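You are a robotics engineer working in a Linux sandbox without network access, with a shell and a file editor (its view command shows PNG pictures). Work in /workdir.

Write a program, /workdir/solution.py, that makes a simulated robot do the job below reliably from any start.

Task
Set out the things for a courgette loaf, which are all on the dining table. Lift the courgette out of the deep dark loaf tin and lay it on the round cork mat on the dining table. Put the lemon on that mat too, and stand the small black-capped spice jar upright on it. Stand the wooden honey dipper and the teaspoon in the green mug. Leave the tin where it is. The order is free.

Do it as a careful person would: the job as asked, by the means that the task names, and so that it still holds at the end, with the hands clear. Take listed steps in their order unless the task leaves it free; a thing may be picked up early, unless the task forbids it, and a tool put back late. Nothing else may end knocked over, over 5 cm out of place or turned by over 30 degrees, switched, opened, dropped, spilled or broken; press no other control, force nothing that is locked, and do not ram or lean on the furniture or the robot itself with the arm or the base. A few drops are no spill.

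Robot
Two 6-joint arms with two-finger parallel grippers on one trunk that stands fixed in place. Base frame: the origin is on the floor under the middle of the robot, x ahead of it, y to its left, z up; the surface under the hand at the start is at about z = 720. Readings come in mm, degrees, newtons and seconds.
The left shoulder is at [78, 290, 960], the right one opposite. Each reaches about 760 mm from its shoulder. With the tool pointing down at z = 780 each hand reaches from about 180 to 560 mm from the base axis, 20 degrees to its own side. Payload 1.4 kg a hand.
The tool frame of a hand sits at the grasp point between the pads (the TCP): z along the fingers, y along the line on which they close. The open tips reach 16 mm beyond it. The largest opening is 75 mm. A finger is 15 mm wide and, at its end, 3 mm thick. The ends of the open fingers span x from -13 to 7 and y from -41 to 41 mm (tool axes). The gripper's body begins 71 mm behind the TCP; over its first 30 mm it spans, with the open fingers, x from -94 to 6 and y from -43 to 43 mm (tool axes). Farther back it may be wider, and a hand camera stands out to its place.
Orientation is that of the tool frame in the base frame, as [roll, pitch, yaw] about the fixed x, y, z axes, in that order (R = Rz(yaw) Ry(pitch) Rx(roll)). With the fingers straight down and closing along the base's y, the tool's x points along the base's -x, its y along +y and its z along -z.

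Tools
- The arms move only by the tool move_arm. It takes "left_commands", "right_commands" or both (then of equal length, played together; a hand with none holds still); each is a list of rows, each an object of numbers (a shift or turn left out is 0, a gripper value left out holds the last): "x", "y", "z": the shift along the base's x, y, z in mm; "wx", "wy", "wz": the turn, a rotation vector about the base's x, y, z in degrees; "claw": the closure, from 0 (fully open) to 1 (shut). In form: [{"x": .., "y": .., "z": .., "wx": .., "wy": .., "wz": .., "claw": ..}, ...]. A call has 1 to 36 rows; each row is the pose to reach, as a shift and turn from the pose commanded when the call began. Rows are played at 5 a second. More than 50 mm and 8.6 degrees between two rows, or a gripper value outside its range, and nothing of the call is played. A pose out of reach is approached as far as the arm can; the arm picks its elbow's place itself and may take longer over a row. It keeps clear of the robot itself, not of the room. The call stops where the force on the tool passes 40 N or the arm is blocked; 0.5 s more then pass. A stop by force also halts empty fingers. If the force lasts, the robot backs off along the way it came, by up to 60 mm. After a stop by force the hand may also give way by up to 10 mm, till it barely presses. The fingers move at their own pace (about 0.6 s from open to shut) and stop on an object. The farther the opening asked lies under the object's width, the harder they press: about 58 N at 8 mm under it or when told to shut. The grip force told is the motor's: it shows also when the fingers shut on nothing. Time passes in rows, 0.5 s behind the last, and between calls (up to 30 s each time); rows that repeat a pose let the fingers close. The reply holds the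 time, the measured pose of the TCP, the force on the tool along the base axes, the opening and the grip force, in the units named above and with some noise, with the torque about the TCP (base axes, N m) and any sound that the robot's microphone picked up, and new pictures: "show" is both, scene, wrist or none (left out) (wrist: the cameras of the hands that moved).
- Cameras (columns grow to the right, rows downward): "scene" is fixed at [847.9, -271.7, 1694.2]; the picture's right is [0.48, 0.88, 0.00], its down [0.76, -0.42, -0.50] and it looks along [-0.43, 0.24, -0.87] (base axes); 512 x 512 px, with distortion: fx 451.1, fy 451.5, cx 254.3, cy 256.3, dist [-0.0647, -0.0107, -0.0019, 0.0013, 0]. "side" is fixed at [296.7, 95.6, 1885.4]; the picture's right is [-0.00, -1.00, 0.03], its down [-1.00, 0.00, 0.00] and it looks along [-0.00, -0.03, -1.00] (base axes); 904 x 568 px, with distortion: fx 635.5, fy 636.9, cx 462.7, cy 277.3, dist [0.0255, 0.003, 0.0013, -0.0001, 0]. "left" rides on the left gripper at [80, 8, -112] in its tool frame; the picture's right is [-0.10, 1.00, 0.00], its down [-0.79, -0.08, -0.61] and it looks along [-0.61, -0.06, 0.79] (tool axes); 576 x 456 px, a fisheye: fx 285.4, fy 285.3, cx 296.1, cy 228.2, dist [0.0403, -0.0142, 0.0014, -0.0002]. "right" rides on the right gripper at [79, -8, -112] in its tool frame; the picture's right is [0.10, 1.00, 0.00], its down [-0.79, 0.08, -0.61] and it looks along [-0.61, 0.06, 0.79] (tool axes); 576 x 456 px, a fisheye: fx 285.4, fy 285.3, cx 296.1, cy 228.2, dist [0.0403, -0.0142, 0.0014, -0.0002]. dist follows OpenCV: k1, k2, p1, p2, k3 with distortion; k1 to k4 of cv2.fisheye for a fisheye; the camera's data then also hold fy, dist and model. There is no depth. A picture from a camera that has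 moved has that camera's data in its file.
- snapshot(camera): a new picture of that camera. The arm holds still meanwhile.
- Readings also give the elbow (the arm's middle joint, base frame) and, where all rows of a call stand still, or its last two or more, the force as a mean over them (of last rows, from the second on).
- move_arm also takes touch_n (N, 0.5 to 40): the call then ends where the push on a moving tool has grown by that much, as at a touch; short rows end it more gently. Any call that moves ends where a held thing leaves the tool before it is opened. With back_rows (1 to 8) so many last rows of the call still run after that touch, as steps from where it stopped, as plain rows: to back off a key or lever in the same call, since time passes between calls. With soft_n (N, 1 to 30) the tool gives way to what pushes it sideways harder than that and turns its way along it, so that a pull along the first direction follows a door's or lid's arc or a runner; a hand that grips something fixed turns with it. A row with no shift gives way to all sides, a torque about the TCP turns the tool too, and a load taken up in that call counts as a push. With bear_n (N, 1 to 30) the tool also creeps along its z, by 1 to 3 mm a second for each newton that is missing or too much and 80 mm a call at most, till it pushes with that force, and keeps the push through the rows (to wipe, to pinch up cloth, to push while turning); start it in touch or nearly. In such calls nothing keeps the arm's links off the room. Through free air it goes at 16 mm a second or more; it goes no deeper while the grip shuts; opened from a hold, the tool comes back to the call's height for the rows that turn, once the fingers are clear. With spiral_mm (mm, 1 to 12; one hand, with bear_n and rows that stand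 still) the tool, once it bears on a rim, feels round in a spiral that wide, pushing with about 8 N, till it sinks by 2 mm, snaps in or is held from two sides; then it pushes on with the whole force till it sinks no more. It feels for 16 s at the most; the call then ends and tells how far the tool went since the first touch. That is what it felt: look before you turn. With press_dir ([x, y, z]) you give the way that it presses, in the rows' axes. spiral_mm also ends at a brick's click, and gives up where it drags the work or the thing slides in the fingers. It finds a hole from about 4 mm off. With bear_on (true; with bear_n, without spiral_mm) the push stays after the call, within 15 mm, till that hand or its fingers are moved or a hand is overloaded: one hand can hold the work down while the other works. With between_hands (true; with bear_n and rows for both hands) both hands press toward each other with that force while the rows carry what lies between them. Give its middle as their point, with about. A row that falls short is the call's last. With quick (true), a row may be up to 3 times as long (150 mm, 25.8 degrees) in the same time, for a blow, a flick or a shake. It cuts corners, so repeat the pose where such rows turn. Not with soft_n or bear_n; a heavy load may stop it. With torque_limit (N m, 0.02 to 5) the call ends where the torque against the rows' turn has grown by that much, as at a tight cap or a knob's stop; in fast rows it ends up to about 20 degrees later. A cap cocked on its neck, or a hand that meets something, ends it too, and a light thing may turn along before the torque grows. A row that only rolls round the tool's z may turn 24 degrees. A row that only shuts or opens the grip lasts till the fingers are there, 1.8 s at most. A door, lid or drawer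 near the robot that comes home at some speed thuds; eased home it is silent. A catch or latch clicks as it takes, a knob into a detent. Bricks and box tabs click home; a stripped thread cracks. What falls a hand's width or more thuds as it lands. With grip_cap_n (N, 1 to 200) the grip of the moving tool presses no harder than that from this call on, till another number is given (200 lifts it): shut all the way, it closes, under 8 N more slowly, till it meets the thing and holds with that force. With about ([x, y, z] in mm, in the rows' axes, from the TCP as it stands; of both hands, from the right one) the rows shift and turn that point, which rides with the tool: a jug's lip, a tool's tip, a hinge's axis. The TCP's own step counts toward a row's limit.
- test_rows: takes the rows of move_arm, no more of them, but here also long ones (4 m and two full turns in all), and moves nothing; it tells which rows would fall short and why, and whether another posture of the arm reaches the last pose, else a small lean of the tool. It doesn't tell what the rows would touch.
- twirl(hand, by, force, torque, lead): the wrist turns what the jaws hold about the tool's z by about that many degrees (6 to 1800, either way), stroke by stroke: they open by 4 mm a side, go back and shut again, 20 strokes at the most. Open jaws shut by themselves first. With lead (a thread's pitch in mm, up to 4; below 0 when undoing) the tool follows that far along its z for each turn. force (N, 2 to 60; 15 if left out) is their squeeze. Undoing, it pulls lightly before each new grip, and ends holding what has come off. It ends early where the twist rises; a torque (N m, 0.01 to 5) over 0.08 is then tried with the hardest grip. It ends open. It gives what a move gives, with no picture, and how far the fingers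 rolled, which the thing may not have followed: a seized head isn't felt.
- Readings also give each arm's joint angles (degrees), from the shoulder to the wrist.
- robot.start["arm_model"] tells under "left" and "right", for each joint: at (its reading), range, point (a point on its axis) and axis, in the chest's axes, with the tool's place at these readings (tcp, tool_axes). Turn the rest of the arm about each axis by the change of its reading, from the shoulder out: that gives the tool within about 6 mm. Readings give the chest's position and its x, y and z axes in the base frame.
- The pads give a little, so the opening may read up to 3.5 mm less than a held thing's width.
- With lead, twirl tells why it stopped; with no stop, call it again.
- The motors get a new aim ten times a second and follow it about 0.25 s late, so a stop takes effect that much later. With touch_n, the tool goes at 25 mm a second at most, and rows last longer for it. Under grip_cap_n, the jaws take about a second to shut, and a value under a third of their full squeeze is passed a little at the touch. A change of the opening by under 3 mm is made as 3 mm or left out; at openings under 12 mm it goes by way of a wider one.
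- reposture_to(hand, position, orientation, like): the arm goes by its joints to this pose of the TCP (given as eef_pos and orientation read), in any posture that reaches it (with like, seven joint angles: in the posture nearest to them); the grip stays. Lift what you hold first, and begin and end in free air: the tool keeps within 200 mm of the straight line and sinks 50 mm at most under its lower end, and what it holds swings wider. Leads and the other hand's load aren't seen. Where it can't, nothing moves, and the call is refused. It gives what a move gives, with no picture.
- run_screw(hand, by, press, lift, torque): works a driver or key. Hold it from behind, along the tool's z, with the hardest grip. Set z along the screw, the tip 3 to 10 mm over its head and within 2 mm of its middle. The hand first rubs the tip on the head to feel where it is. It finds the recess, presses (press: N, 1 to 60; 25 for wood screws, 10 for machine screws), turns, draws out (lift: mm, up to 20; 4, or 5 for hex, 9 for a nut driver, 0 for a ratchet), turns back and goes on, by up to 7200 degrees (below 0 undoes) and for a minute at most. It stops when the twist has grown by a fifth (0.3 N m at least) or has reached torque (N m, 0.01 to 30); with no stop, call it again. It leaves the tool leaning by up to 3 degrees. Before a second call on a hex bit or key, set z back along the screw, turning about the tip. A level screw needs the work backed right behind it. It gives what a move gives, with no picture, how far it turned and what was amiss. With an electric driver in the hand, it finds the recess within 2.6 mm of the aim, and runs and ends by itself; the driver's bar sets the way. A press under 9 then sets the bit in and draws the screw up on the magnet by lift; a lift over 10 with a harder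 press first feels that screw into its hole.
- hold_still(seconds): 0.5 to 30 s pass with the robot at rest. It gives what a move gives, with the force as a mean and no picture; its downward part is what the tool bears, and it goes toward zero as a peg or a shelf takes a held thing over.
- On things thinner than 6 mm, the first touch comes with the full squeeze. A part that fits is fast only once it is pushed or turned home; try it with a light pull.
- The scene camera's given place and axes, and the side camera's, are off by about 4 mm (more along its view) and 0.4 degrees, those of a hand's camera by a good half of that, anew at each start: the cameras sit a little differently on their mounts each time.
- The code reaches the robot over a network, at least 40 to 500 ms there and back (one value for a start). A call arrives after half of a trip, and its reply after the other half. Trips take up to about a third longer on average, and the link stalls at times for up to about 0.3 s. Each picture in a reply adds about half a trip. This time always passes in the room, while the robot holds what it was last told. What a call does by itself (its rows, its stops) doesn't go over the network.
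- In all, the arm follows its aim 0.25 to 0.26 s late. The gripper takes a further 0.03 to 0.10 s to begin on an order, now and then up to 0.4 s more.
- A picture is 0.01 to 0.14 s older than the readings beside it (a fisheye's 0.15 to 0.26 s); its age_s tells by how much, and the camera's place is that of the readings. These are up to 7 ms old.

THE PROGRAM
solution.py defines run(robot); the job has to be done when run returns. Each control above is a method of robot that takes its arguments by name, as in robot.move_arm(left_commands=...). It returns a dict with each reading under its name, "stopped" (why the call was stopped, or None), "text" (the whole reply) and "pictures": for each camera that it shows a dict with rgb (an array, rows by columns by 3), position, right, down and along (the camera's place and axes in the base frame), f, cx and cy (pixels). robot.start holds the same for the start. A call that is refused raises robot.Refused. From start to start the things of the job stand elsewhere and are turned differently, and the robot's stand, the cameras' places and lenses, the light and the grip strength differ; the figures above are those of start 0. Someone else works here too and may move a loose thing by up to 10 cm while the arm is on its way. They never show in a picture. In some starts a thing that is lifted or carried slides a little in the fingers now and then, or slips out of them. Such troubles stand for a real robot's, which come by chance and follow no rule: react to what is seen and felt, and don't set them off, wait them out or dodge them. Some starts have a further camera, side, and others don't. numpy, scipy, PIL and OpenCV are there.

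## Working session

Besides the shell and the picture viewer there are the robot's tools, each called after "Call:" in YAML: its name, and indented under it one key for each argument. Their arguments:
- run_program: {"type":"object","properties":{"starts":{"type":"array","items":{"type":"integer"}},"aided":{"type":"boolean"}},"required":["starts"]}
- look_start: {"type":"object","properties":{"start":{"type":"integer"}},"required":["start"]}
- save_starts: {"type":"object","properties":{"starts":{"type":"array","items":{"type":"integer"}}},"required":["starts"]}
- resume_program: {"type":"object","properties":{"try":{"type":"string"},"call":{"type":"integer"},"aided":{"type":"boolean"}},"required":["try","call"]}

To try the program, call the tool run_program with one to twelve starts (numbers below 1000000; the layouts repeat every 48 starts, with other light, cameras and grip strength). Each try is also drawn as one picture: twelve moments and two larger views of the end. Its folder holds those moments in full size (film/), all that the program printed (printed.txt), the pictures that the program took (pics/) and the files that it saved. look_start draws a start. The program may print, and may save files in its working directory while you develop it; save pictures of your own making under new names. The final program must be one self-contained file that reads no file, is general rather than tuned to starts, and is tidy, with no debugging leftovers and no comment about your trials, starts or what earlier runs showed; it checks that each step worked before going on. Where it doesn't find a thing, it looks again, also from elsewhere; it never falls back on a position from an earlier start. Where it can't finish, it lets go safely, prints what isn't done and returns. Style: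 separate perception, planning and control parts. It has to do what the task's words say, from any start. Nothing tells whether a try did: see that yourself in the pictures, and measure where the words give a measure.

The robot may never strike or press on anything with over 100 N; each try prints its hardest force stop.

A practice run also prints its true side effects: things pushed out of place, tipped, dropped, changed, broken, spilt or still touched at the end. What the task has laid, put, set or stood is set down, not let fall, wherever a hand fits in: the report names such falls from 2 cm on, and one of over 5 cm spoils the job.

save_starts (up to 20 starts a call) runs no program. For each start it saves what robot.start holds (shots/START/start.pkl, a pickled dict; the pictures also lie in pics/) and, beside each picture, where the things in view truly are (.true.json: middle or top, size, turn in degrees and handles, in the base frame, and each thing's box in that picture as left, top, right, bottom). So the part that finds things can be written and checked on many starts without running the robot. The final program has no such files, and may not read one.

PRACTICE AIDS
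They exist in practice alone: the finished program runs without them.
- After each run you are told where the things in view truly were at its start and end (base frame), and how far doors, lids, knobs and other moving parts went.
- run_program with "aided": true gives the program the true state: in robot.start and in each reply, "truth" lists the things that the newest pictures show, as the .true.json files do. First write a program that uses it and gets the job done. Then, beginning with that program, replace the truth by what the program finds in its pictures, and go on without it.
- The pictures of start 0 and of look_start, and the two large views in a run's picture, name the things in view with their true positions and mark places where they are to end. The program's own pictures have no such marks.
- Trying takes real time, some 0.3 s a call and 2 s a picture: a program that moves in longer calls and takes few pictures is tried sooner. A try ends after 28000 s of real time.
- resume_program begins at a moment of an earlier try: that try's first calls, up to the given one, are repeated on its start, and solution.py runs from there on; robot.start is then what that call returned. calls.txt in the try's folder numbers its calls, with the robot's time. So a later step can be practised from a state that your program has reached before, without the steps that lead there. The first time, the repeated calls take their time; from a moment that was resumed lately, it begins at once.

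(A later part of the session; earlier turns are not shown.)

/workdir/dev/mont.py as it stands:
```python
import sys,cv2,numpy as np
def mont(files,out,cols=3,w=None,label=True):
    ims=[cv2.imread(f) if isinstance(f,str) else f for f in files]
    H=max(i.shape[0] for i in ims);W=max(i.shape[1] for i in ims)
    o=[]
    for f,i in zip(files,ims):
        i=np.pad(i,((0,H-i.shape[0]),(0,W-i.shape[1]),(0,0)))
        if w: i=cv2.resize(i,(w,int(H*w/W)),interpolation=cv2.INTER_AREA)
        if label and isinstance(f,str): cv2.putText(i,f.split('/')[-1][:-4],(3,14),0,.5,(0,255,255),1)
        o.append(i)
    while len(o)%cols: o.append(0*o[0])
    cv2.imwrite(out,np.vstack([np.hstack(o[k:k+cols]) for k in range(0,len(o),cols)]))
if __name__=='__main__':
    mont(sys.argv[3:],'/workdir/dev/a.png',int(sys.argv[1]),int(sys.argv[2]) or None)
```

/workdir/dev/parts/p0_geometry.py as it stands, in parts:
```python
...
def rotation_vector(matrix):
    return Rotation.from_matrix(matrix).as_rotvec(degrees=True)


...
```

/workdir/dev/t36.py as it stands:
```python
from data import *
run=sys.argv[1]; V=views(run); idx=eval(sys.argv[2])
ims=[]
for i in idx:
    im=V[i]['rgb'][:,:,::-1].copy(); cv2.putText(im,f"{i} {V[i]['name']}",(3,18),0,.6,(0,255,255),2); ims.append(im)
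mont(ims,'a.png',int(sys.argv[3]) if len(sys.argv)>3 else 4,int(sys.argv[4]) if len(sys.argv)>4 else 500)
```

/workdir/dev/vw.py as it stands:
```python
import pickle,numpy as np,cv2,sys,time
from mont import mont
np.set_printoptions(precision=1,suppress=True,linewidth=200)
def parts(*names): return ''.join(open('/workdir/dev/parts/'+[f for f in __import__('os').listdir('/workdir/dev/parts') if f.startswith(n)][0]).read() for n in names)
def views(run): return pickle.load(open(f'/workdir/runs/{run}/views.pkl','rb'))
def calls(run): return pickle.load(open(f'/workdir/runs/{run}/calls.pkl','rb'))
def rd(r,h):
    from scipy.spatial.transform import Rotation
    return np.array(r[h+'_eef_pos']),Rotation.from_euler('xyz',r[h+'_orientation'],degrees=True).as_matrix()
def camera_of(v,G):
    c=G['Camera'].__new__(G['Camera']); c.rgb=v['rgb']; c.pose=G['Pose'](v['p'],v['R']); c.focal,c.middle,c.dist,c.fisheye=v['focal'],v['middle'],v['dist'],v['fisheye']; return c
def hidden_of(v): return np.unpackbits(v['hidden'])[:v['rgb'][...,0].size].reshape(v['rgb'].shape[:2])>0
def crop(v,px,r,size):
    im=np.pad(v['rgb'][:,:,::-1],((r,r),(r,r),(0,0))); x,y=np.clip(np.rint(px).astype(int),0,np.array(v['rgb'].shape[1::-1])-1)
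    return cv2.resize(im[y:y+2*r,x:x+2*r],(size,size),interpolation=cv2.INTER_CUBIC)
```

```bash
cd /workdir/runs; echo 14; sed -n 7,30p 014_start14/log.txt | cut -c1-200; echo; echo 18; sed -n '7,200p' 014_start18/log.txt | cut -c1-210 | grep -v "  miss"
```

```text
14
c16 v6   look dipper [-0.6  4.7  3.5] 0
c16 v6 courgette right grasps 223 spots 760 cost 4.7 hold [ 4.2 -0.1  2.6] axis [ 95.1  -0.  -30.8] open 62.1
c18 v7   look right dipper [-0.6  4.8  3.5] 0
c19 v7   miss [ 0.2 -2.3  0.5]
c20 v8   look right dipper [-0.6  4.8  3.5] 0
c22 v8   miss [-2.3 -1.8 -0.5]
c23 v8   no registration
c23 v9   look right mug [-2.3  4.   0. ] 0 courgette [-4.2  2.2 -0.5] 0 dipper [-0.6  4.8  3.5] 0
c24 v9   gripped 41.2 13.0
c26 v9 SETBACK something holds the hand back
c28 v11   look right scene dipper [-0.8  3.6  3.5] 0
c28 v11   load courgette [-2.8 -0.   6.7] [ 95.1  -0.  -30.8] width 41.2 z 807.1 854.1 | off [-2.3  1.1 -0.2] yaw -90.0 -89.9 tilt 2 1.3 [807.0, 859.0]
c28 v11   place 760 [ 560.3 -304.5  749.5] [-96.6 -25.9   0. ]
c31 v13   look right scene dipper [-1.   2.5  3.5] 0
c31 v13   load courgette [-2.8 -0.   6.7] [ 95.1  -0.  -30.8] width 41.2 z 760.3 807.2 | off [-1.4  1.  -2.1] yaw -165.0 -165.0 tilt 1 1.6 [762.0, 813.0]
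c38 v13   landed None [-1.7  1.6 -1.5] [7.5, -0.1, -0.3]
c42 v15   look right scene lemon [-2.4 -0.2 -0.8] 5 dipper [-1.5  2.   3.5] 0
c42 v15 lemon right grasps 500 spots 1030 cost 0.7 hold [-6.4  0.1 -1.9] axis [-100.    -0.    -0.9] open 75.0
c44 v16   look right dipper [-1.5  2.1  3.5] 0
c45 v16   miss [ 1.3 -0.4 -1. ]
c46 v17   look right dipper [-1.4  2.   3.5] 0
c47 v17   miss [ 0.6  0.9 -0.5]
c48 v18   look right dipper [-1.3  2.   3.5] 0
c49 v18   gripped 55.7 6.4

18
c16 v6   look dipper [-0.8  2.1  3.5] -1
c16 v6 courgette right grasps 370 spots 760 cost 3.7 hold [-4.5 -0.1  2.8] axis [ 96.4  -0.  -26.7] open 60.8
c18 v7   look right dipper [-1.1  2.2  3.5] 0
c20 v7 SETBACK something holds the hand back
c24 v7   visit left [373.  108.8 747.5]
c26 v9   look left scene dipper [-1.1  2.5  3.5] -1
c27 v9 courgette right grasps 343 spots 760 cost 3.6 hold [-6.  -0.1  2.8] axis [ 96.6  -0.  -25.7] open 60.5
c29 v10   look right dipper [-1.3  2.5  3.5] 0
c33 v11   look right dipper [-2.8  3.3  3.5] 0
c35 v11   no registration
c35 v12   look right dipper [-3.   3.3  3.5] 0
c36 v12   gripped 41.5 14.3
c40 v14   look right scene dipper [-1.3  2.2  3.5] 0
c40 v14   load courgette [ 7.1 -0.  -1.1] [ 96.6  -0.  -25.7] width 41.5 z 827.4 874.4 | off [-1.1  0.7  1.3] yaw -90.0 -90.4 tilt 1 0.1 [826.0, 875.0]
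c40 v14   place 760 [ 510.6 -302.1  749.5] [-100.    0.    0.]
c43 v16   look right scene dipper [-1.1  2.3  3.5] 0
c43 v16   load courgette [ 7.1 -0.  -1.1] [ 96.6  -0.  -25.7] width 41.5 z 767.8 814.8 | off [ 0.7 -0.  -0.3] yaw 180.0 179.6 tilt 1 0.5 [768.0, 815.0]
c50 v16   landed None [-0.3 -0.1 -0.3] [1.0, 0.7, -3.1]
c54 v18   look right scene dipper [-0.9  2.4  3.5] -1
c54 v18 lemon right grasps 500 spots 1068 cost 8.4 hold [6.5 2.6 5.8] axis [99.9  0.   4.6] open 72.4
c56 v19   look right dipper [-0.9  2.4  3.5] -1
c58 v20   look right dipper [-1.   2.4  3.5] -1
c61 v20   no registration
c61 v21   look right lemon [-3.1  1.4 -0.8] -6 dipper [-1.   2.4  3.5] -1
c62 v21   gripped 56.1 7.0
c63 v21   says stopped in row 5 (right hand): the held thing left the tool; the commanded pose is now the measured one
c63 v21 SETBACK a move was stopped: stopped in row 5 (right hand): the held thing left the tool; the commanded pose is now the measured one
c63 v21 SETBACK it slipped from the fingers
c66 v21   visit right [208.7 -31.5 748.8]
c68 v23   look right scene dipper [-0.6  2.4  3.5] -1
c68 v23 lemon right grasps 500 spots 1078 cost 10.4 hold [3.9 4.9 8.6] axis [98.8  0.  15.6] open 70.6
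c70 v24   look right dipper [-0.6  2.4  3.5] -1
c72 v25   look right dipper [-0.6  2.4  3.5] -1
c74 v25   no registration
c74 v26   look right dipper [-0.6  2.4  3.5] -1 lemon [-3.1  2.9  0.2] -5
c75 v26   gripped 54.7 8.0
c78 v28   look right scene dipper [-0.6  2.4  3.5] -1
c78 v28   load lemon [-6.2  0.   6.2] [98.8  0.  15.6] width 54.7 z 762.6 820.2 | off [0.3 3.2 3.5] yaw 68.0 -97.2 tilt 28 -0.4 [746.0, 834.0]
c78 v28   place 1082 [ 438.8 -182.   754.8] [-96.6 -25.9   0. ]
c81 v30   look right scene dipper [-0.4  2.2  3.5] -1
c81 v30   load lemon [-6.2  0.   6.2] [98.8  0.  15.6] width 54.7 z 769.6 827.2 | off [1.1 2.8 4.4] yaw 1.0 -164.7 tilt 28 0.2 [753.0, 840.0]
c88 v30   landed None [ 0.6 -0.7  3.6] [-7.3, -0.2, 0.2]
c92 v32   look right scene lemon [-0.4  1.3  0.2] -5
c92 v32 jar right grasps 500 spots 816 cost 0.3 hold [-7.6 -5.4 -2.5] axis [-37.1  -0.  -92.9] open 74.1
c94 v33   look right dipper [-0.7  2.4  3.5] -1 lemon [-0.5  1.4  0.2] -5
c96 v34   look right dipper [-2.1  3.4  3.5] 0 lemon [-0.5  1.4  0.2] -5
c99 v35   look right dipper [-2.4  3.5  3.5] 0 lemon [-0.5  1.5  0.2] -5
c100 v35   gripped 43.2 17.8
c103 v37   look right scene dipper [-1.4  2.8  3.5] 0 lemon [-0.9  1.4  0.2] -5
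c103 v37   load jar [-6.1  0.  -2.6] [-37.1  -0.  -92.9] width 43.2 z 759.6 844.9 | off [0.1 1.4 0.2] yaw 116.0 19.6 tilt 1 89.6 [759.0, 845.0]
c103 v37   place 840 [ 558.9 -157.9  768.5] [  0.   0. 100.]
c106 v39   look right scene dipper [-1.3  2.8  3.5] 0 lemon [-1.2  1.4  0.2] -5
c106 v39   load jar [-6.1  0.  -2.6] [-37.1  -0.  -92.9] width 43.2 z 775.8 861.1 | off [0.6 1.  0.3] yaw 91.0 -92.5 tilt 1 89.5 [775.0, 860.0]
c113 v39   landed None [1.7 1.  0. ] [-0.1, 0.7, -3.0]
c117 v41   look right scene dipper [-1.3  2.8  3.5] -1
c118 v41 spoon left grasps 433 spots 6912 cost 12.0 hold [-9.9  0.5  9.7] axis [ 98.5  -0.  -17.4] open 20.2
c120 v42   look left dipper [-1.3  2.8  3.5] -1
c123 v42   no registration
c123 v43   look left dipper [-1.3  2.8  3.5] -1
c125 v43   no registration
c125 v44   look left dipper [-1.3  2.8  3.5] -1
c127 v44   gripped 6.5 9.9
c128 v44   says stopped in row 9 (left hand): the held thing left the tool; the commanded pose is now the measured one
c128 v44 SETBACK a move was stopped: stopped in row 9 (left hand): the held thing left the tool; the commanded pose is now the measured one
c128 v44 SETBACK it slipped from the fingers
c131 v44   visit left [258.4 122.5 726.7]
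c133 v46   look left scene dipper [-1.1  2.8  3.5] -1
c133 v46 spoon left grasps 364 spots 6912 cost inf
c134 v46 spoon right grasps 500 spots 6912 cost 3.8 hold [-26.5  -3.3  12.3] axis [99.7 -0.  -8. ] open 27.1
c136 v47   look right dipper [-1.1  2.8  3.5] -1
c139 v48   look right dipper [-1.1  2.8  3.5] -1
c141 v49   look right dipper [-1.1  2.8  3.5] -1
c143 v49   gripped 2.4 6.4
c144 v49   gripped 1.7 36.6
c148 v51   look right scene dipper [-0.9  2.8  3.5] -1
c148 v51   load spoon [30.2 -0.   5.4] [99.7 -0.  -8. ] width 1.7 z 768.4 789.9 | off [-0.3  4.2 -2.5] yaw -107.0 -96.4 tilt 71 -0.8 [757.0, 798.0]
c148 v51   place 6912 [659.7 154.5 795.9] [-17.4   0.  -98.5]
c150 v51   no registration
c151 v53   look right scene dipper [-0.9  2.8  3.5] -1 lemon [-1.8  1.1  0.2] -5
c151 v53   load spoon [30.2 -0.   5.4] [99.7 -0.  -8. ] width 1.7 z 826.8 965.2 | off [-2.2  6.4 -3.5] yaw 177.0 -176.5 tilt 103 -79.1 [829.0, 969.0]
c151 v53   in hand  head moved [ -2.4  14.5 -10.7] err [-2.2  6.4 -3.5] -> [-1.4  1.6  0. ]
c151 v53 SETBACK it has moved too far in the fingers
c155 v55   look right scene dipper [-0.6  2.7  3.5] -1
c155 v55   load spoon [29.4  4.8  1.9] [ 97.3  13.9 -18.2] width 1.4 z 1026.1 1047.5 | off [ 0.8 -3.2 -3.8] yaw 110.0 111.0 tilt 88 0.2 [1008.0, 1063.0]
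c155 v55   place 6912 [658.4 159.8 805.9] [ -8.7 -15.  -98.5]
c158 v55   no registration
c159 v57   look right scene dipper [-0.6  2.7  3.5] -1
c159 v57   load spoon [29.4  4.8  1.9] [ 97.3  13.9 -18.2] width 1.4 z 836.0 974.8 | off [-3.9  0.6 -1.3] yaw -132.0 -120.4 tilt 88 -80.4 [838.0, 980.0]
c159 v57   in hand  head moved [-0.7  7.2  3.8] err [-3.9  0.6 -1.3] -> [-3.7 -1.8 -2.6]
c163 v57   no registration
c164 v59   look right scene dipper [-0.6  2.7  3.5] -1 lemon [-1.7  1.1  0.2] -5
c164 v59   load spoon [29.2  7.2  3.1] [ 96.7  20.8 -14.6] width 1.7 z 785.0 923.5 | off [-3.6 -5.2 -3.3] yaw -124.0 -122.2 tilt 83 -79.5 [789.0, 929.0]
c166 v59   stood [-0.7 -1.1 -2.6] [0.2, 0.8, -0.2]
c170 v59   visit left [663.1 168.4 784.8]
c172 v61   in mug spoon [-30.2 -45.6 -83.7] [ 2.5 -7.9 -3.6]
c172 v61   look left scene dipper [-0.6  2.7  3.5] -1 lemon [-1.7  1.1  0.2] -5
c172 v61 dipper left grasps 500 spots 6912 cost 3.0 hold [-34.5   0.5  11.1] axis [100.   -0.    0.9] open 49.8
c174 v62   look left dipper [-1.   1.9  3.5] -1 lemon [-1.7  1.2  0.2] -5
c178 v63   look left lemon [-1.7  1.2  0.2] -5
c181 v64   look left lemon [-1.7  1.2  0.2] -5
c183 v64   gripped 7.8 11.2
c187 v66   look left scene
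c187 v66   load dipper [31.6 -0.   7.6] [100.   -0.    0.9] width 7.8 z 764.2 788.2 | off [-0.2  1.4 -2.2] yaw -66.0 -66.6 tilt 21 4.0 [760.0, 790.0]
c187 v66   place 6912 [667.1 155.4 795.9] [ -8.7  15.  -98.5]
c190 v68   look left scene
c190 v68   load dipper [31.6 -0.   7.6] [100.   -0.    0.9] width 7.8 z 834.1 972.7 | off [-4.  -0.5  1.9] yaw 98.0 125.4 tilt 86 -80.1 [835.0, 978.0]
c190 v68   in hand  head moved [-0.4  3.7  7.4] err [-4.  -0.5  1.9] -> [-3.9 -1.7 -0.6]
c195 v70   look left scene
c195 v70   load dipper [31.4  1.2 10. ] [99.6  3.5  7.9] width 7.8 z 782.4 920.8 | off [-3.7 -3.4  0.1] yaw 134.0 122.8 tilt 82 -79.5 [784.0, 926.0]
c197 v70   stood [-2.5 -0.7 -3.2] [1.9, -0.3, -0.1]
c200 v70   visit left [663.7 140.3 784.8]
c202 v72   in mug dipper [-18.  -55.5 -81.2] [ 10.2 -26.1   6.2]
c202 v72   look left scene tin [4.3 0.3 0. ] 0 dipper(mug) [ 10.2 -26.1   6.2] -131
c205 v73   look scene tin [4.2 0.3 0. ] 0 dipper(mug) [ 10.2 -26.1   6.2] -131
```

```bash
cd /workdir/runs; echo 28; sed -n '/^c9[0-9] /,$p' 014_start28/log.txt | cut -c1-210 ; grep -h "in hand\|in mug\|stood" 014_start{3,14,16,30}/log.txt | cut -c1-200
```

```text
28
c92 v33   look right scene dipper [-0.8  3.   3.5] -1
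c93 v33 spoon left grasps 500 spots 6912 cost inf
c93 v33 spoon right grasps 500 spots 6912 cost inf
c93 v33 spoon left grasps 500 spots 1394 cost 7.5 hold [-19.7   1.6  12.1] axis [-99.6  -0.   -8.4] open 41.0
c95 v34   look left dipper [-0.8  2.8  3.5] -1
c96 v34   miss [ 0.2 -0.1 -0.7]
c97 v34   no registration
c97 v35   look left dipper [-0.8  2.8  3.5] -1 spoon [ 19.3 -23.6   0.3] 2
c98 v35   miss [-0.4 -0.7  0.8]
c99 v35   no registration
c99 v36   look left dipper [-0.8  2.8  3.5] -1 spoon [ 19.3 -23.6   0.3] 2
c101 v36   gripped 0.0 6.7
c102 v36   gripped 0.0 6.5
c102 v36 SETBACK the fingers didn't get it
c105 v36   visit left [223.   84.4 726.7]
c107 v38   look left scene dipper [-0.8  2.9  3.5] -1
c107 v38 spoon left grasps 500 spots 6912 cost 15.8 hold [-27.    1.9  12.3] axis [-94.5  -0.   32.6] open 43.6
c109 v38   no registration
c109 v39   look left dipper [-0.8  2.9  3.5] -1
c111 v39   miss [ 1.2 -0.9  1.5]
c112 v39   no registration
c112 v40   look left dipper [-0.8  2.9  3.5] -1
c113 v40   miss [-0.1 -2.2  0.5]
c114 v40   no registration
c114 v41   look left dipper [-0.8  2.9  3.5] -1
c116 v41   gripped 0.3 0.5
c117 v41   gripped 0.3 0.2
c117 v41 SETBACK the fingers didn't get it
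c120 v41   visit left [242.4  63.1 726.7]
c122 v43   look left scene doubted ['spoon'] dipper [-0.9  2.9  3.5] -1 spoon [  9.1 -10.1   0.3] -8
c123 v43   visit left [242.4  63.1 726.7]
c125 v45   look left scene dipper [-1.1  2.9  3.5] 0
c125 v45 spoon left grasps 500 spots 6912 cost 10.7 hold [-24.2   1.4  11.4] axis [-92.4   0.   38.2] open 41.7
c127 v46   look left dipper [-1.1  3.   3.5] 0
c129 v46   miss [-0.1  0.8  1. ]
c130 v47   look left dipper [-1.1  3.1  3.5] 0
c131 v47   miss [-1.  -0.2  0.9]
c132 v47   no registration
c132 v48   look left dipper [-1.1  3.1  3.5] 0
c134 v48   gripped 2.8 8.7
c135 v48   gripped 2.1 28.5
c137 v48   miss [-1.2  0.2 -0.9]
c138 v48   no registration
c139 v50   look left scene dipper [-1.3  3.   3.5] 0
c139 v50   load spoon [-13.6   0.   16.1] [-92.4   0.   38.2] width 2.1 z 766.5 787.9 | off [-1.8  2.6 -4.5] yaw -55.0 -65.2 tilt 85 0.8 [757.0, 797.0]
c139 v50   place 6912 none
c141 v52   look left scene dipper [-1.5  2.9  3.5] 0
c141 v52   load spoon [-13.6   0.   16.1] [-92.4   0.   38.2] width 2.1 z 766.5 788.0 | off [-3.   4.6 -4.1] yaw -55.0 -65.2 tilt 85 0.7 [757.0, 797.0]
c141 v52   place 6912 none
c143 v54   look left scene dipper [-1.6  2.9  3.5] 0
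c143 v54   load spoon [-13.6   0.   16.1] [-92.4   0.   38.2] width 2.1 z 766.8 788.2 | off [-3.1  4.7 -3.8] yaw -55.0 -65.2 tilt 85 0.7 [757.0, 797.0]
c143 v54   place 6912 none
c145 v56   look left scene dipper [-1.6  2.8  3.5] 0
c145 v56   load spoon [-13.6   0.   16.1] [-92.4   0.   38.2] width 2.1 z 766.9 788.4 | off [-3.1  4.7 -3.6] yaw -55.0 -65.2 tilt 85 0.7 [757.0, 797.0]
c145 v56   place 1363 [420.  300.  726.7] [100.   0.   0.]
c148 v58   look left scene dipper [-1.5  2.4  3.5] 0
c148 v58   load spoon [-13.6   0.   16.1] [-92.4   0.   38.2] width 2.1 z 765.4 786.8 | off [-2.2  4.5 -3.3] yaw 10.0 -0.1 tilt 85 0.4 [756.0, 794.0]
c155 v58   landed None [0.2 0.3 0.5] [0.0, -0.1, 1.5]
c158 v58   visit left [420.2 300.4 726.7]
c160 v60   look left scene dipper [-1.4  2.1  3.5] -1
c160 v60 spoon left grasps 500 spots 6912 cost 4.8 hold [-34.9   1.5  11.2] axis [-95.3  -0.   30.2] open 32.6
c162 v61   look left mug [-0.7  3.   0. ] -33 dipper [-1.4  2.1  3.5] -1
c164 v61   miss [-0.8 -0.9  0.7]
c165 v62   look left mug [-1.1  2.9  0. ] -31 dipper [-1.4  2.1  3.5] -1
c167 v62   miss [-0.7 -0.4  1.5]
c168 v63   look left mug [-1.1  2.9  0. ] -31 dipper [-1.4  2.1  3.5] -1
c170 v63   gripped 6.3 31.7
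c172 v63   miss [-1.   0.5 -0.6]
c174 v65   look left scene mug [-1.3  1.8  0. ] -7 dipper [-1.5  2.3  3.5] 0
c174 v65   load spoon [-22.   -0.   17.7] [-95.3  -0.   30.2] width 6.3 z 767.4 788.8 | off [ 0.9 -0.4  1. ] yaw 34.0 36.0 tilt 13 1.1 [761.0, 784.0]
c174 v65   place 6912 [630.5 207.3 803.9] [-14.6 -25.3 -95.6]
c178 v67   look left scene dipper [-1.9  2.4  3.5] 0
c178 v67   load spoon [-22.   -0.   17.7] [-95.3  -0.   30.2] width 6.3 z 822.3 957.7 | off [ 1.  -2.9  4.5] yaw -128.0 -123.2 tilt 80 -73.1 [818.0, 958.0]
c178 v67   in hand  head moved [3.3 0.  8.8] err [ 1.  -2.9  4.5] -> [ 0.3 -2.9  2.6]
c180 v67 SETBACK something holds the hand back
c185 v69   look left scene dipper [-1.8  2.5  3.5] 0
c185 v69   load spoon [-21.3  -0.   19.6] [-91.7  -0.   40. ] width 6.3 z 1014.7 1041.4 | off [0.5 1.1 2.2] yaw 56.0 57.8 tilt 15 -7.9 [1001.0, 1050.0]
c185 v69   place 6912 [628.7 204.6 805.9] [ -8.7 -15.  -98.5]
c189 v71   look left scene dipper [-2.1  2.5  3.5] 0
c189 v71   load spoon [-21.3  -0.   19.6] [-91.7  -0.   40. ] width 6.3 z 836.6 975.2 | off [ 2.1 -3.   4.5] yaw -130.0 -122.9 tilt 85 -79.8 [835.0, 975.0]
c189 v71   in hand  head moved [4.2 0.  8.4] err [ 2.1 -3.   4.5] -> [ 1.1 -3.   2.6]
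c189 v71 SETBACK it has moved too far in the fingers
c194 v73   look left scene dipper [-2.1  2.7  3.5] 0
c194 v73   load spoon [-20.3  -0.   21.5] [-87.   -0.   49.3] width 6.3 z 1009.8 1049.9 | off [-0.1  0.9  0.9] yaw 57.0 58.2 tilt 15 -14.3 [1004.0, 1054.0]
c194 v73   place 6912 [625.7 209.9 803.9] [ -0.  -29.2 -95.6]
c198 v75   look left scene dipper [-1.7  2.   3.5] 0
c198 v75   load spoon [-20.3  -0.   21.5] [-87.   -0.   49.3] width 6.3 z 833.2 968.3 | off [ 0.6 -1.7  2.5] yaw -96.0 -92.3 tilt 75 -72.6 [829.0, 970.0]
c198 v75   in hand  head moved [ 0.   3.1 -0. ] err [ 0.6 -1.7  2.5] -> [ 0.6 -2.4  2.5]
c201 v75   miss [-0.6 -0.1 -1.1]
c204 v77   look left scene dipper [-1.6  1.9  3.5] 0
c204 v77   load spoon [-20.3   0.7  21.5] [-86.9   3.5  49.3] width 6.3 z 791.9 927.4 | off [ 1.  -2.1  2.9] yaw -102.0 -90.8 tilt 75 -73.4 [787.0, 928.0]
c206 v77   stood [-4.7  2.9 -6.7] [7.1, -4.2, -2.9]
c209 v77   visit left [626.8 215.9 784.8]
c211 v79   in mug spoon [  3.4 -54.5 -83.7] [-9.4  6.2  2.4]
c211 v79   look left scene dipper [-1.6  1.5  3.5] 0 courgette [-4.1  0.2 -0.5] 1 spoon(mug) [-9.4  6.2  2.4] -26
c211 v79 dipper left grasps 500 spots 6912 cost 4.5 hold [-49.3  -0.8  11.6] axis [-95.9  -0.   28.5] open 31.4
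c213 v80   look left dipper [-1.7  1.5  3.5] 0 courgette [-4.1  0.3 -0.5] 1 spoon(mug) [-9.4  6.3  2.4] -26
c215 v80   miss [ 0.  -0.3  0.8]
c216 v81   look left dipper [-1.5  2.   3.5] 0 courgette [-4.1  0.3 -0.5] 1 spoon(mug) [-9.4  6.2  2.4] -26
c217 v81   miss [0.6 0.8 0.6]
c218 v82   look left dipper [-1.3  2.   3.5] 0 courgette [-4.1  0.2 -0.5] 1 spoon(mug) [-9.4  6.2  2.4] -26
c220 v82   gripped 7.3 30.2
c222 v82   miss [ 0.4 -1.7 -0.1]
c224 v84   look left scene courgette [-4.1  0.2 -0.5] 1 spoon(mug) [-9.4  6.2  2.4] -26
c224 v84   load dipper [-39.7  -0.   23.9] [-95.9  -0.   28.5] width 7.3 z 764.6 789.4 | off [ 1.9  0.  -3.3] yaw -28.0 -27.3 tilt 1 4.3 [764.0, 789.0]
c224 v84   place 6912 [614.3 213.2 801.9] [ -0.  -37.5 -92.7]
c227 v86   look left scene courgette [-4.2  0.2 -0.5] 1 spoon(mug) [-9.5  6.3  2.4] -26
c227 v86   load dipper [-39.7  -0.   23.9] [-95.9  -0.   28.5] width 7.3 z 846.5 977.6 | off [ 2.2 -0.9 -2.5] yaw -81.0 -88.1 tilt 76 -67.7 [843.0, 986.0]
c227 v86   in hand  head moved [0. 0. 0.] err [ 2.2 -0.9 -2.5] -> [ 2.2 -0.9 -2.5]
c228 v86   miss [ 1.4 -0.9  1.3]
c231 v88   look left scene courgette [-4.3  0.2 -0.5] 1 spoon(mug) [-9.5  6.4  2.4] -26
c231 v88   load dipper [-39.7  -0.   23.9] [-95.9  -0.   28.5] width 7.3 z 790.0 921.3 | off [ 1.7 -0.8 -2. ] yaw -84.0 -90.8 tilt 76 -68.1 [787.0, 930.0]
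c233 v88   stood [ 3.3  4.7 21.4] [8.9, -6.4, -0.6]
c236 v88   visit left [622.4 216.2 784.8]
c238 v90   in mug dipper [-47.2 -34.3 -81.2] [-7.6  1.  -0.8]
c238 v90   look left scene courgette [-4.4  0.2 -0.5] 1
c241 v91   look scene courgette [-4.4  0.1 -0.5] 1
c111 v40   in hand  head moved [-1.3 -3.4 -6.6] err [ 4.6 -0.7 -2.3] -> [ 5.   0.3 -0.4]
c118 v42   stood [ 3.1  7.3 -1.4] [-2.7, 0.3, 1.3]
c123 v44   in mug spoon [-54.5  -3.4 -83.7] [4.9 5.  2.4]
c141 v51   in hand  head moved [ 1.7 -4.2  3.8] err [-6.3 -1.2  2.1] -> [-7.   0.5  0.5]
c148 v53   stood [ 4.   0.5 13.6] [2.9, -0.8, -0.7]
c154 v55   in mug dipper [-34.   42.8 -83.7] [-10.4  -9.5  -1.6]
c110 v40   in hand  head moved [-2.4 -3.9  7.4] err [-1.8 -2.9  3.2] -> [-0.9 -1.4  0.5]
c117 v42   stood [-0.3  2.9  2.1] [6.0, -3.1, -2.2]
c122 v44   in mug spoon [-50.8 -20.  -83.7] [-2.7  7.7  1.4]
c140 v51   in hand  head moved [-0.1  3.9  0. ] err [-1.4  1.5 -5.2] -> [-1.4  0.1 -5.2]
c146 v53   stood [ 4.7 -1.5  1.5] [-1.0, 0.9, 0.2]
c151 v55   in mug dipper [-42.2 -34.8 -83.7] [-12.3   0.3   1.4]
c109 v40   in hand  head moved [ 1.   9.2 -2.9] err [2.4 0.5 0.8] -> [ 2.2 -1.3  1.4]
c116 v42   stood [2.2 1.7 2.9] [7.2, -3.1, -0.6]
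c121 v44   in mug spoon [-49.2 -29.7 -81.8] [ 7.  -0.5  5.7]
c136 v51   in hand  head moved [1.2 0.  3.6] err [-0.8 -0.7 -2.1] -> [-1.2 -0.7 -3.4]
c143 v53   stood [ 6.7  1.1 14.9] [4.8, -2.1, -0.4]
c148 v55   in mug dipper [ 10.8 -56.4 -81.8] [-14.   -3.2  -1.3]
c110 v40   in hand  head moved [  0.9 -10.5  -3.4] err [ 5.7 -1.6 -0.3] -> [5.4 1.5 0.7]
c119 v42   stood [ 1.  -0.   3.4] [-1.3, 0.6, -1.2]
c124 v44   in mug spoon [-48.9  24.4 -83.7] [3.1 2.4 2.4]
c183 v66   in hand  head moved [0. 0. 0.] err [ 0.8 -1.2 -2.5] -> [ 0.8 -1.2 -2.5]
c189 v68   stood [1.5 0.6 0.4] [1.7, -0.6, -1.0]
c194 v70   in mug dipper [-54.1   8.1 -83.7] [ 1.  14.4  1.4]
```

```bash
cd /workdir/dev; cat > t64.py <<'EOF'
# print calls in a range: last row, measured shift, forces, joints
from vw import *
exec(parts('p0'))
st,C=calls(sys.argv[1]); side=sys.argv[2]; prev=st
for i,(k,a,r) in enumerate(C,1):
    if int(sys.argv[3])<=i<=int(sys.argv[4]) and k=='move_arm' and side+'_commands' in a:
        rows=a[side+'_commands']; l=rows[-1]; p0,R0=rd(prev,side); p1,R1=rd(r,side)
        print(i,len(rows),'row',np.array([l.get(x,0) for x in ('x','y','z','wx','wy','wz')]),'moved',p1-p0,rotation_vector(R1@R0.T),'at',p1,'F',np.array(r[side+'_contact_force']),'q',np.array(r[side+'_joint angles'])[[0,1,3,4,5,6]],'w',r[side+'_gripper_width'],r[side+'_finger_force'],{x:y for x,y in a.items() if 'commands' not in x})
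    prev=r
EOF
python3 t64.py 014_start18 right 17 40; echo; python3 t64.py 014_start14 right 19 27;  echo; python3 t64.py 014_start28 left 94 118; echo;  python3 t64.py 014_start28 left 176 182; python3 t36.py 014_start28 "[34,35,36,37,39,40,41,42]" 4 500
```

```text
94 21 row [  39.8 -398.6 -229.4   -9.9   26.2 -121. ] moved [  41.8 -396.8 -229.9] [  -9.2   26.3 -121. ] at [220.1 113.2 810.2] F [ 4.1 -2.4  0.4] q [ 48.6  27.4 115.1  49.7  85.1 -14.4] w 40.9 0.0 {}

176 3 row [  8.4 -18.4 -28.5   8.5   6.9  -7.5] moved [ 10.4 -17.8 -26.8] [ 8.3  6.3 -7.7] at [643.8 218.2 915.4] F [ 6.  -4.4  0.1] q [  23.6   67.7   39.8   57.1  144.5 -111. ] w 6.3 31.4 {}Traceback (most recent call last):
  File "/workdir/dev/t64.py", line 7, in <module>
    rows=a[side+'_commands']; l=rows[-1]; p0,R0=rd(prev,side); p1,R1=rd(r,side)
                                                ~~^^^^^^^^^^^
  File "/workdir/dev/vw.py", line 9, in rd
    return np.array(r[h+'_eef_pos']),Rotation.from_euler('xyz',r[h+'_orientation'],degrees=True).as_matrix()
                    ~^^^^^^^^^^^^^^
KeyError: 'right_eef_pos'
Traceback (most recent call last):
  File "/workdir/dev/t64.py", line 7, in <module>
    rows=a[side+'_commands']; l=rows[-1]; p0,R0=rd(prev,side); p1,R1=rd(r,side)
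                                                ~~^^^^^^^^^^^
  File "/workdir/dev/vw.py", line 9, in rd
    return np.array(r[h+'_eef_pos']),Rotation.from_euler('xyz',r[h+'_orientation'],degrees=True).as_matrix()
                    ~^^^^^^^^^^^^^^
KeyError: 'right_eef_pos'
Traceback (most recent call last):
  File "/workdir/dev/t64.py", line 7, in <module>
    rows=a[side+'_commands']; l=rows[-1]; p0,R0=rd(prev,side); p1,R1=rd(r,side)
                                                ~~^^^^^^^^^^^
  File "/workdir/dev/vw.py", line 9, in rd
    return np.array(r[h+'_eef_pos']),Rotation.from_euler('xyz',r[h+'_orientation'],degrees=True).as_matrix()
                    ~^^^^^^^^^^^^^^
KeyError: 'left_eef_pos'
Traceback (most recent call last):
  File "/workdir/dev/t64.py", line 7, in <module>
    rows=a[side+'_commands']; l=rows[-1]; p0,R0=rd(prev,side); p1,R1=rd(r,side)
                                                ~~^^^^^^^^^^^
  File "/workdir/dev/vw.py", line 9, in rd
    return np.array(r[h+'_eef_pos']),Rotation.from_euler('xyz',r[h+'_orientation'],degrees=True).as_matrix()
                    ~^^^^^^^^^^^^^^
KeyError: 'left_eef_pos'
```

View /workdir/dev/a.png

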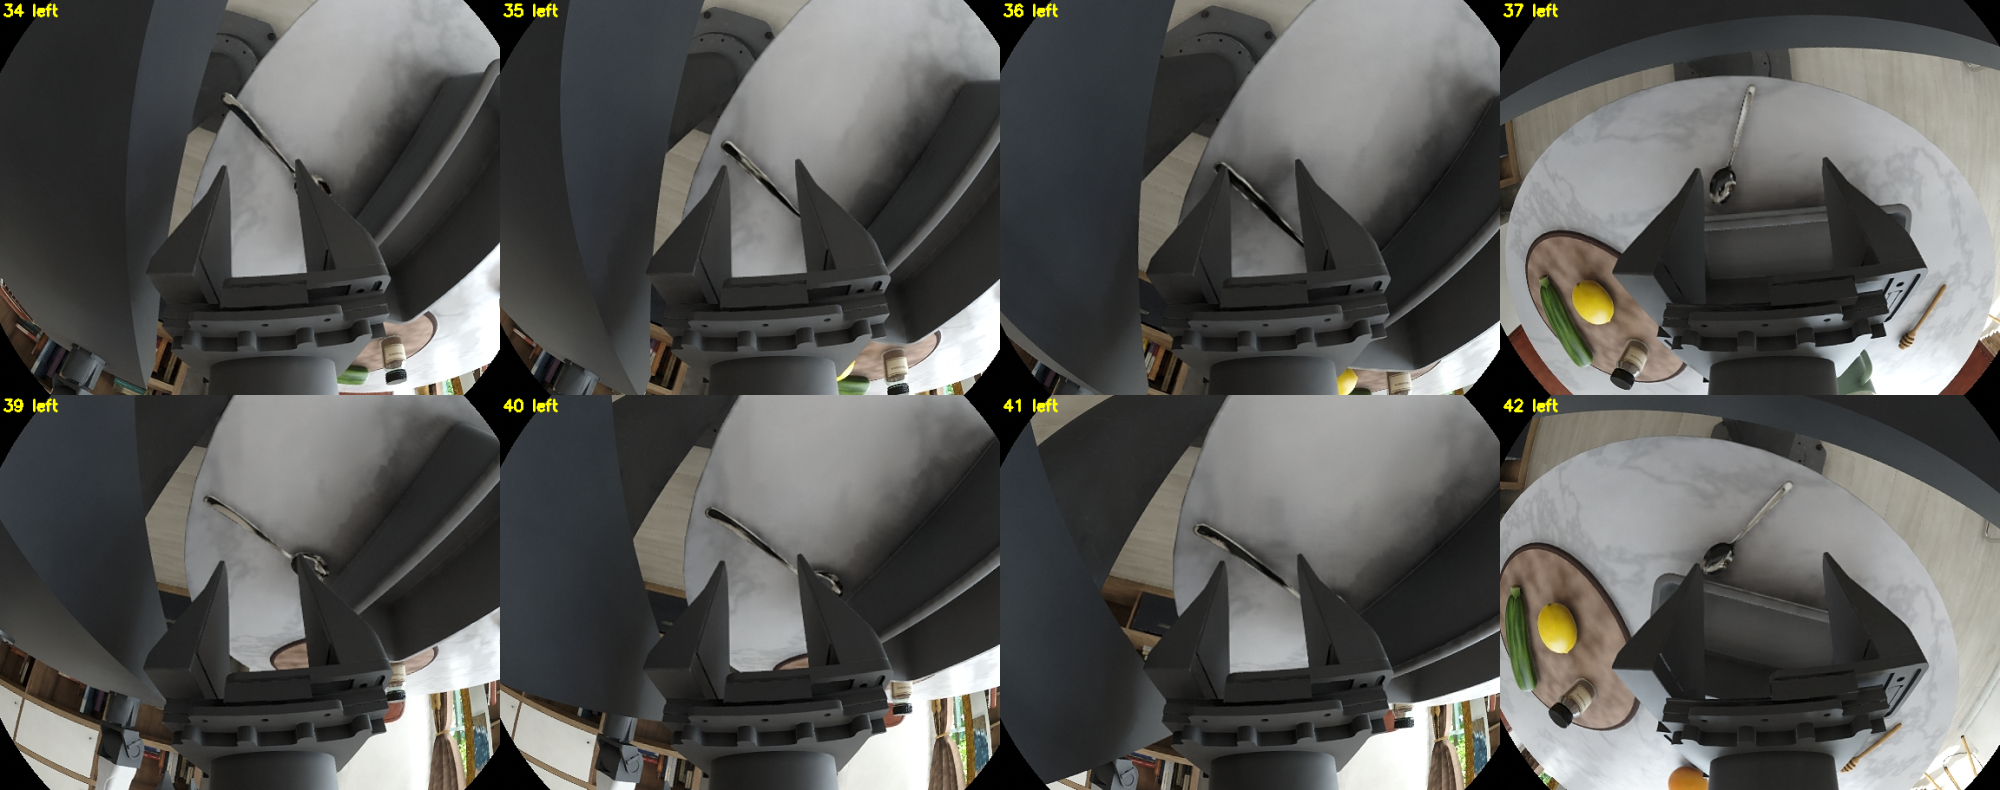

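```bash
cd /workdir/dev; sed -i 's/^    prev=r/    prev=r if k=="move_arm" else prev/' t64.py; python3 t64.py 014_start18 right 17 40; echo; python3 t64.py 014_start14 right 19 27;  echo; python3 t64.py 014_start28 left 110 118; echo;  python3 t64.py 014_start28 left 176 182
```

```text
17 19 row [  74.1  130.2 -125.6   20.8  -37.2  116.1] moved [  75.2  131.8 -114.2] [ 21.2 -38.1 116. ] at [369.2  94.8 816.4] F [0.8 1.6 1.8] q [ 52.5  55.3  59.7  52.8  82.6 -37.8] w 60.9 0.1 {}
19 7 row [ -3.6   6.7 -46.   -0.4   0.6  -0.7] moved [ -2.6   3.3 -47.7] [-0.8  0.6  0. ] at [366.6  98.1 768.7] F [-5.7 -8.1  1.7] q [ 53.   60.3  61.3  47.1  82.8 -37.4] w 60.9 0.0 {}
20 5 row [ 5.  11.9 22.4  2.7 -1.6 -0.4] moved [2.4 8.7 6.4] [ 1.4 -0.8 -0.3] at [369.  106.8 775.1] F [ 1.2  0.9 -1.3] q [ 53.3  60.2  60.1  46.7  82.8 -36.6] w 60.9 0.1 {}
21 2 row [0 0 0 0 0 0] moved [1.1 1.1 2.8] [ 0.4 -0.3 -0.1] at [370.1 107.9 777.9] F [ 4.2  5.  -0.9] q [ 53.3  59.8  60.3  46.4  82.8 -36.6] w 66.0 0.1 {}
22 9 row [  0.8 -23.   61.9   0.1   0.5   0.3] moved [ -2.9 -21.   60.2] [-0.2  0.8  0.3] at [367.2  86.9 838.1] F [-3.6 -3.6 -1.9] q [ 52.   51.3  62.2  53.8  81.9 -38.2] w 66.0 0.2 {}
23 24 row [-194.4 -594.5  191.8    1.1    8.  -151.3] moved [-190.5 -594.6  202.1] [   0.8    6.4 -151. ] at [ 176.7 -507.7 1040.2] F [ 3.5 -3.2  2.4] q [-60.9  -5.9  95.5  79.9  89.5  -0.6] w 75.1 0.1 {}
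28 25 row [ 185.7  603.4 -232.6    0.3   -4.6  152. ] moved [ 189.6  606.7 -225. ] [ -0.5  -5.7 151.2] at [366.   99.2 815. ] F [-0.6 -1.8  2.4] q [ 52.9  56.1  58.7  53.1  82.1 -37.4] w 60.9 0.0 {}
30 6 row [  5.1  12.7 -30.4   0.5  -1.   -0.9] moved [  1.2   8.8 -34.4] [-0.2 -0.1 -0.5] at [367.2 108.  780.6] F [-4.3 -6.4  0.4] q [ 53.5  60.8  57.7  49.4  82.4 -36.4] w 60.9 0.1 {}
31 4 row [ 1.4  0.3 11.7  0.7 -0.9  0.4] moved [0.8 1.3 0.5] [ 0.2 -0.7  0.3] at [368.  109.3 781.1] F [ 4.1  4.7 -1.5] q [ 53.6  60.6  58.1  48.7  82.8 -36.6] w 60.9 0.1 {}
32 3 row [ 3.6 -1.3  6.5  0.5  0.3 -0.9] moved [ 0.3 -3.1  3.7] [-0.4  0.5 -0.6] at [368.3 106.2 784.8] F [ 4.5  5.9 -2. ] q [ 53.3  60.2  57.7  49.9  82.8 -36.3] w 60.9 0.1 {}
34 7 row [ -0.5   8.1 -44.7  -0.9   0.4   0.1] moved [  3.7  10.3 -30.2] [ 0.3 -0.1 -0.1] at [372.  116.5 754.6] F [-3.  -5.9  0.4] q [ 53.7  65.7  54.2  47.7  82.8 -35.8] w 60.9 0.1 {}
36 8 row [0 0 0 0 0 0] moved [-1.   1.2  0. ] [0. 0. 0.] at [371.  117.7 754.6] F [3.  3.2 2. ] q [ 53.8  65.8  54.   47.8  82.8 -35.6] w 41.5 14.3 {'grip_cap_n': 16}
37 13 row [  5.3   0.3 111.5   1.   -0.7  -0. ] moved [-0.5 -5.7 85.5] [-1.   0.9 -0.2] at [370.5 112.  840.1] F [-6.3 -6.6 -4.2] q [ 53.5  61.3  42.9  64.6  82.7 -35.8] w 41.5 14.0 {}
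38 4 row [ 0.8  4.5 12.5  1.  -0.8  0.1] moved [ 3.2  5.4 18.6] [ 1.2 -1.1  0. ] at [373.7 117.4 858.7] F [ 2.1  1.9 -2.4] q [ 53.6  61.4  38.7  67.1  82.8 -35.8] w 41.5 14.6 {}

19 6 row [  5.4  19.7 -26.5   1.8  -0.5  -0.2] moved [  5.7  14.9 -29.7] [ 0.8 -0.5  0.5] at [416.8 101.1 781.7] F [-4.4 -5.6  0.9] q [ 48.3  63.7  52.1  48.6  79.8 -41.5] w 61.9 0.0 {}
21 5 row [  2.4   9.8 -28.1   0.   -0.4  -0.4] moved [  2.8  12.1 -27.5] [ 0.5 -0.4 -0.3] at [419.6 113.2 754.2] F [-8.3 -9.5  1.4] q [ 48.9  68.8  48.5  46.3  80.  -40.5] w 61.9 0.0 {}
22 4 row [ 1.6 -4.4 12.6  0.2  0.2 -0.3] moved [ 1.1 -2.7  0.6] [-0.   0.1 -0.4] at [420.7 110.5 754.8] F [ 5.5  6.6 -1.5] q [ 48.6  68.3  49.3  46.   79.9 -40.4] w 61.9 0.0 {}
24 8 row [0 0 0 0 0 0] moved [-2.7 -2.6  2.3] [-0.4  0.5 -0. ] at [418.  107.9 757.1] F [ 5.5  5.6 -0.1] q [ 48.6  67.8  49.7  46.8  79.9 -40.4] w 41.2 13.0 {'grip_cap_n': 16}
25 13 row [ 2.6 -0.6 89.7 -0.3  0.1  0.4] moved [ 1.4 -3.  88.3] [-0.7  0.6  0.2] at [419.4 104.9 845.4] F [ 1.1  1.7 -1. ] q [ 48.3  65.5  33.9  65.8  79.8 -40.8] w 41.2 13.3 {}
26 3 row [-4.2  2.5  8.4  0.4 -0.3 -0.1] moved [-4.3 -0.7 -2.3] [-0.6  0.4  0. ] at [415.1 104.2 843.1] F [-4.9 -5.8 -4.4] q [ 48.6  65.2  35.   65.8  80.  -40.6] w 41.2 13.5 {}

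110 7 row [ -6.6  -7.2 -31.8   1.3  -0.3   0.7] moved [ -6.5  -9.9 -28.5] [-0.1 -0.8  0.3] at [227.9 108.  769.6] F [0.3 0.7 1.3] q [ 42.9  18.5 137.1  16.2  75.  -23.3] w 43.4 0.0 {}
111 3 row [ 2.3 -5.   4.  -0.7  0.2  0.3] moved [ 0.  -1.2  0.7] [0.2 0.4 0.4] at [227.9 106.8 770.3] F [-5.5  2.6  1.8] q [ 43.   18.6 136.6  16.7  74.9 -22.8] w 43.4 0.0 {}
113 6 row [  1.4  -9.2 -29.1   0.2  -0.9   0.4] moved [  0.3  -8.5 -26.6] [ 0.  -0.3  0.3] at [228.2  98.3 743.7] F [-1.8  2.5  1.7] q [ 44.4  25.1 136.4  10.   75.4 -21.1] w 43.4 0.0 {}
115 6 row [0. 0. 0. 0. 0. 0.] moved [ 1.2 -2.  -6.7] [ 0.1 -0.5  0. ] at [229.4  96.3 737. ] F [-1.3  2.7  7.3] q [ 44.7  26.5 136.3   8.3  75.8 -20.9] w 43.4 0.0 {'bear_n': 3, 'press_dir': [0, 0, -1]}
116 14 row [0 0 0 0 0 0] moved [ 0.1 -4.5 -0.1] [-1.1  0.2  0.3] at [229.5  91.8 736.9] F [-2.8  2.8  7.5] q [ 44.8  26.8 136.3   7.3  75.  -20.3] w 0.3 0.5 {'grip_cap_n': 7, 'bear_n': 3, 'press_dir': [0, 0, -1]}
117 8 row [0 0 0 0 0 0] moved [ 0.1 -0.1  0. ] [0. 0. 0.] at [229.6  91.7 736.9] F [-1.7  2.2  6.8] q [ 44.8  26.8 136.3   7.3  75.  -20.3] w 0.3 0.2 {'grip_cap_n': 35}
118 2 row [0 0 0 0 0 0] moved [-3.4 -3.6  1.5] [-1.3  1.2  0.1] at [226.2  88.1 738.4] F [-1.4  1.3  7.1] q [ 44.7  26.7 136.3   7.3  73.2 -20. ] w 26.2 0.1 {}

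176 3 row [  8.4 -18.4 -28.5   8.5   6.9  -7.5] moved [ 10.4 -17.8 -26.8] [ 8.3  6.3 -7.7] at [643.8 218.2 915.4] F [ 6.  -4.4  0.1] q [  23.6   67.7   39.8   57.1  144.5 -111. ] w 6.3 31.4 {}
179 9 row [ 2.3  3.5  3.4 -6.   3.3  0.7] moved [ 2.1 -1.  -4. ] [-5.   3.5  0.1] at [645.9 217.2 911.4] F [10.6 -6.6 -0.9] q [  23.    72.7   26.9   67.6  138.6 -109.4] w 6.3 31.3 {}
180 4 row [-2.7  1.7 17.4 -0.2 -0.1 -0.2] moved [-4.3  2.2 14.7] [-0.1  0.6 -0. ] at [641.6 219.4 926.1] F [-6.7  4.2 -0.8] q [  22.9   70.2   28.2   69.   138.3 -109.6] w 6.3 31.6 {}
181 4 row [ -1.5   0.7 -11.9   0.8   1.9   0. ] moved [-0.4  0.6 -7.3] [ 0.7  1.5 -0.1] at [641.2 220.  918.8] F [ 0.9 -0.8  1.1] q [  22.8   72.7   24.5   71.7  138.3 -109.8] w 6.3 31.2 {}
182 28 row [-328.4  262.7  122.7  -53.2  -58.7  134.9] moved [-325.5  266.4  121.1] [-53.5 -58.5 134.4] at [ 315.7  486.4 1039.9] F [-0.5  0.1 -1.2] q [-33.5  11.3  77.6  80.7  92.9  -7.5] w 6.3 31.7 {}
```

```bash
cd /workdir/dev; cat t50.py; cat t52.py
```

```text
from vw import *
exec(parts('p0'))
def chain(run,side,lo=0,hi=999,show=True):
    st,C=calls(run); p,R=rd(st,side); out=[]
    for i,(k,a,r) in enumerate(C,1):
        rows=a.get(side+'_commands') if k=='move_arm' else None
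        if not rows: continue
        last=np.array([rows[-1].get(k,0) for k in ('x','y','z','wx','wy','wz')],float)
        p,R=p+last[:3],rotation(last[3:])@R
        mp,mR=rd(r,side); lag=NOMINAL[side].joints(Pose(p,R))-NOMINAL[side].joints(Pose(mp,mR))
        if show and lo<=i<=hi: print(i,len(rows),'cmd',p,'cmd-meas',p-mp,'lag',lag,'F',r[side+'_contact_force'],[k for k in a if 'commands' not in k],r['stopped'] or '')
        out.append((i,p-mp,lag))
        if r['stopped'] or 'bear_n' in a: p,R=mp,mR
    return out
if __name__=='__main__': chain(sys.argv[1],sys.argv[2],int(sys.argv[3]),int(sys.argv[4]))
from vw import *
exec(parts('p0'))
run=sys.argv[1]; side='left'
st,C=calls(run); p,R=rd(st,side); shown=0
for i,(k,a,r) in enumerate(C,1):
    rows=a.get(side+'_commands') if k=='move_arm' else None
    if not rows: continue
    last=np.array([rows[-1].get(k,0) for k in ('x','y','z','wx','wy','wz')],float)
    p,R=p+last[:3],rotation(last[3:])@R
    mp,mR=rd(r,side)
    if i>int(sys.argv[2]) and i<int(sys.argv[3]):
        print(i,len(rows),'step',last[:3],'meas',mp,'cmd-meas',p-mp,rotation_vector(R@mR.T),[k for k in a if 'commands' not in k],r['stopped'] or '')
        if 'bear_n' in a and not shown: shown=1; print(r['text'])
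    if r['stopped']: p,R=mp,mR
```

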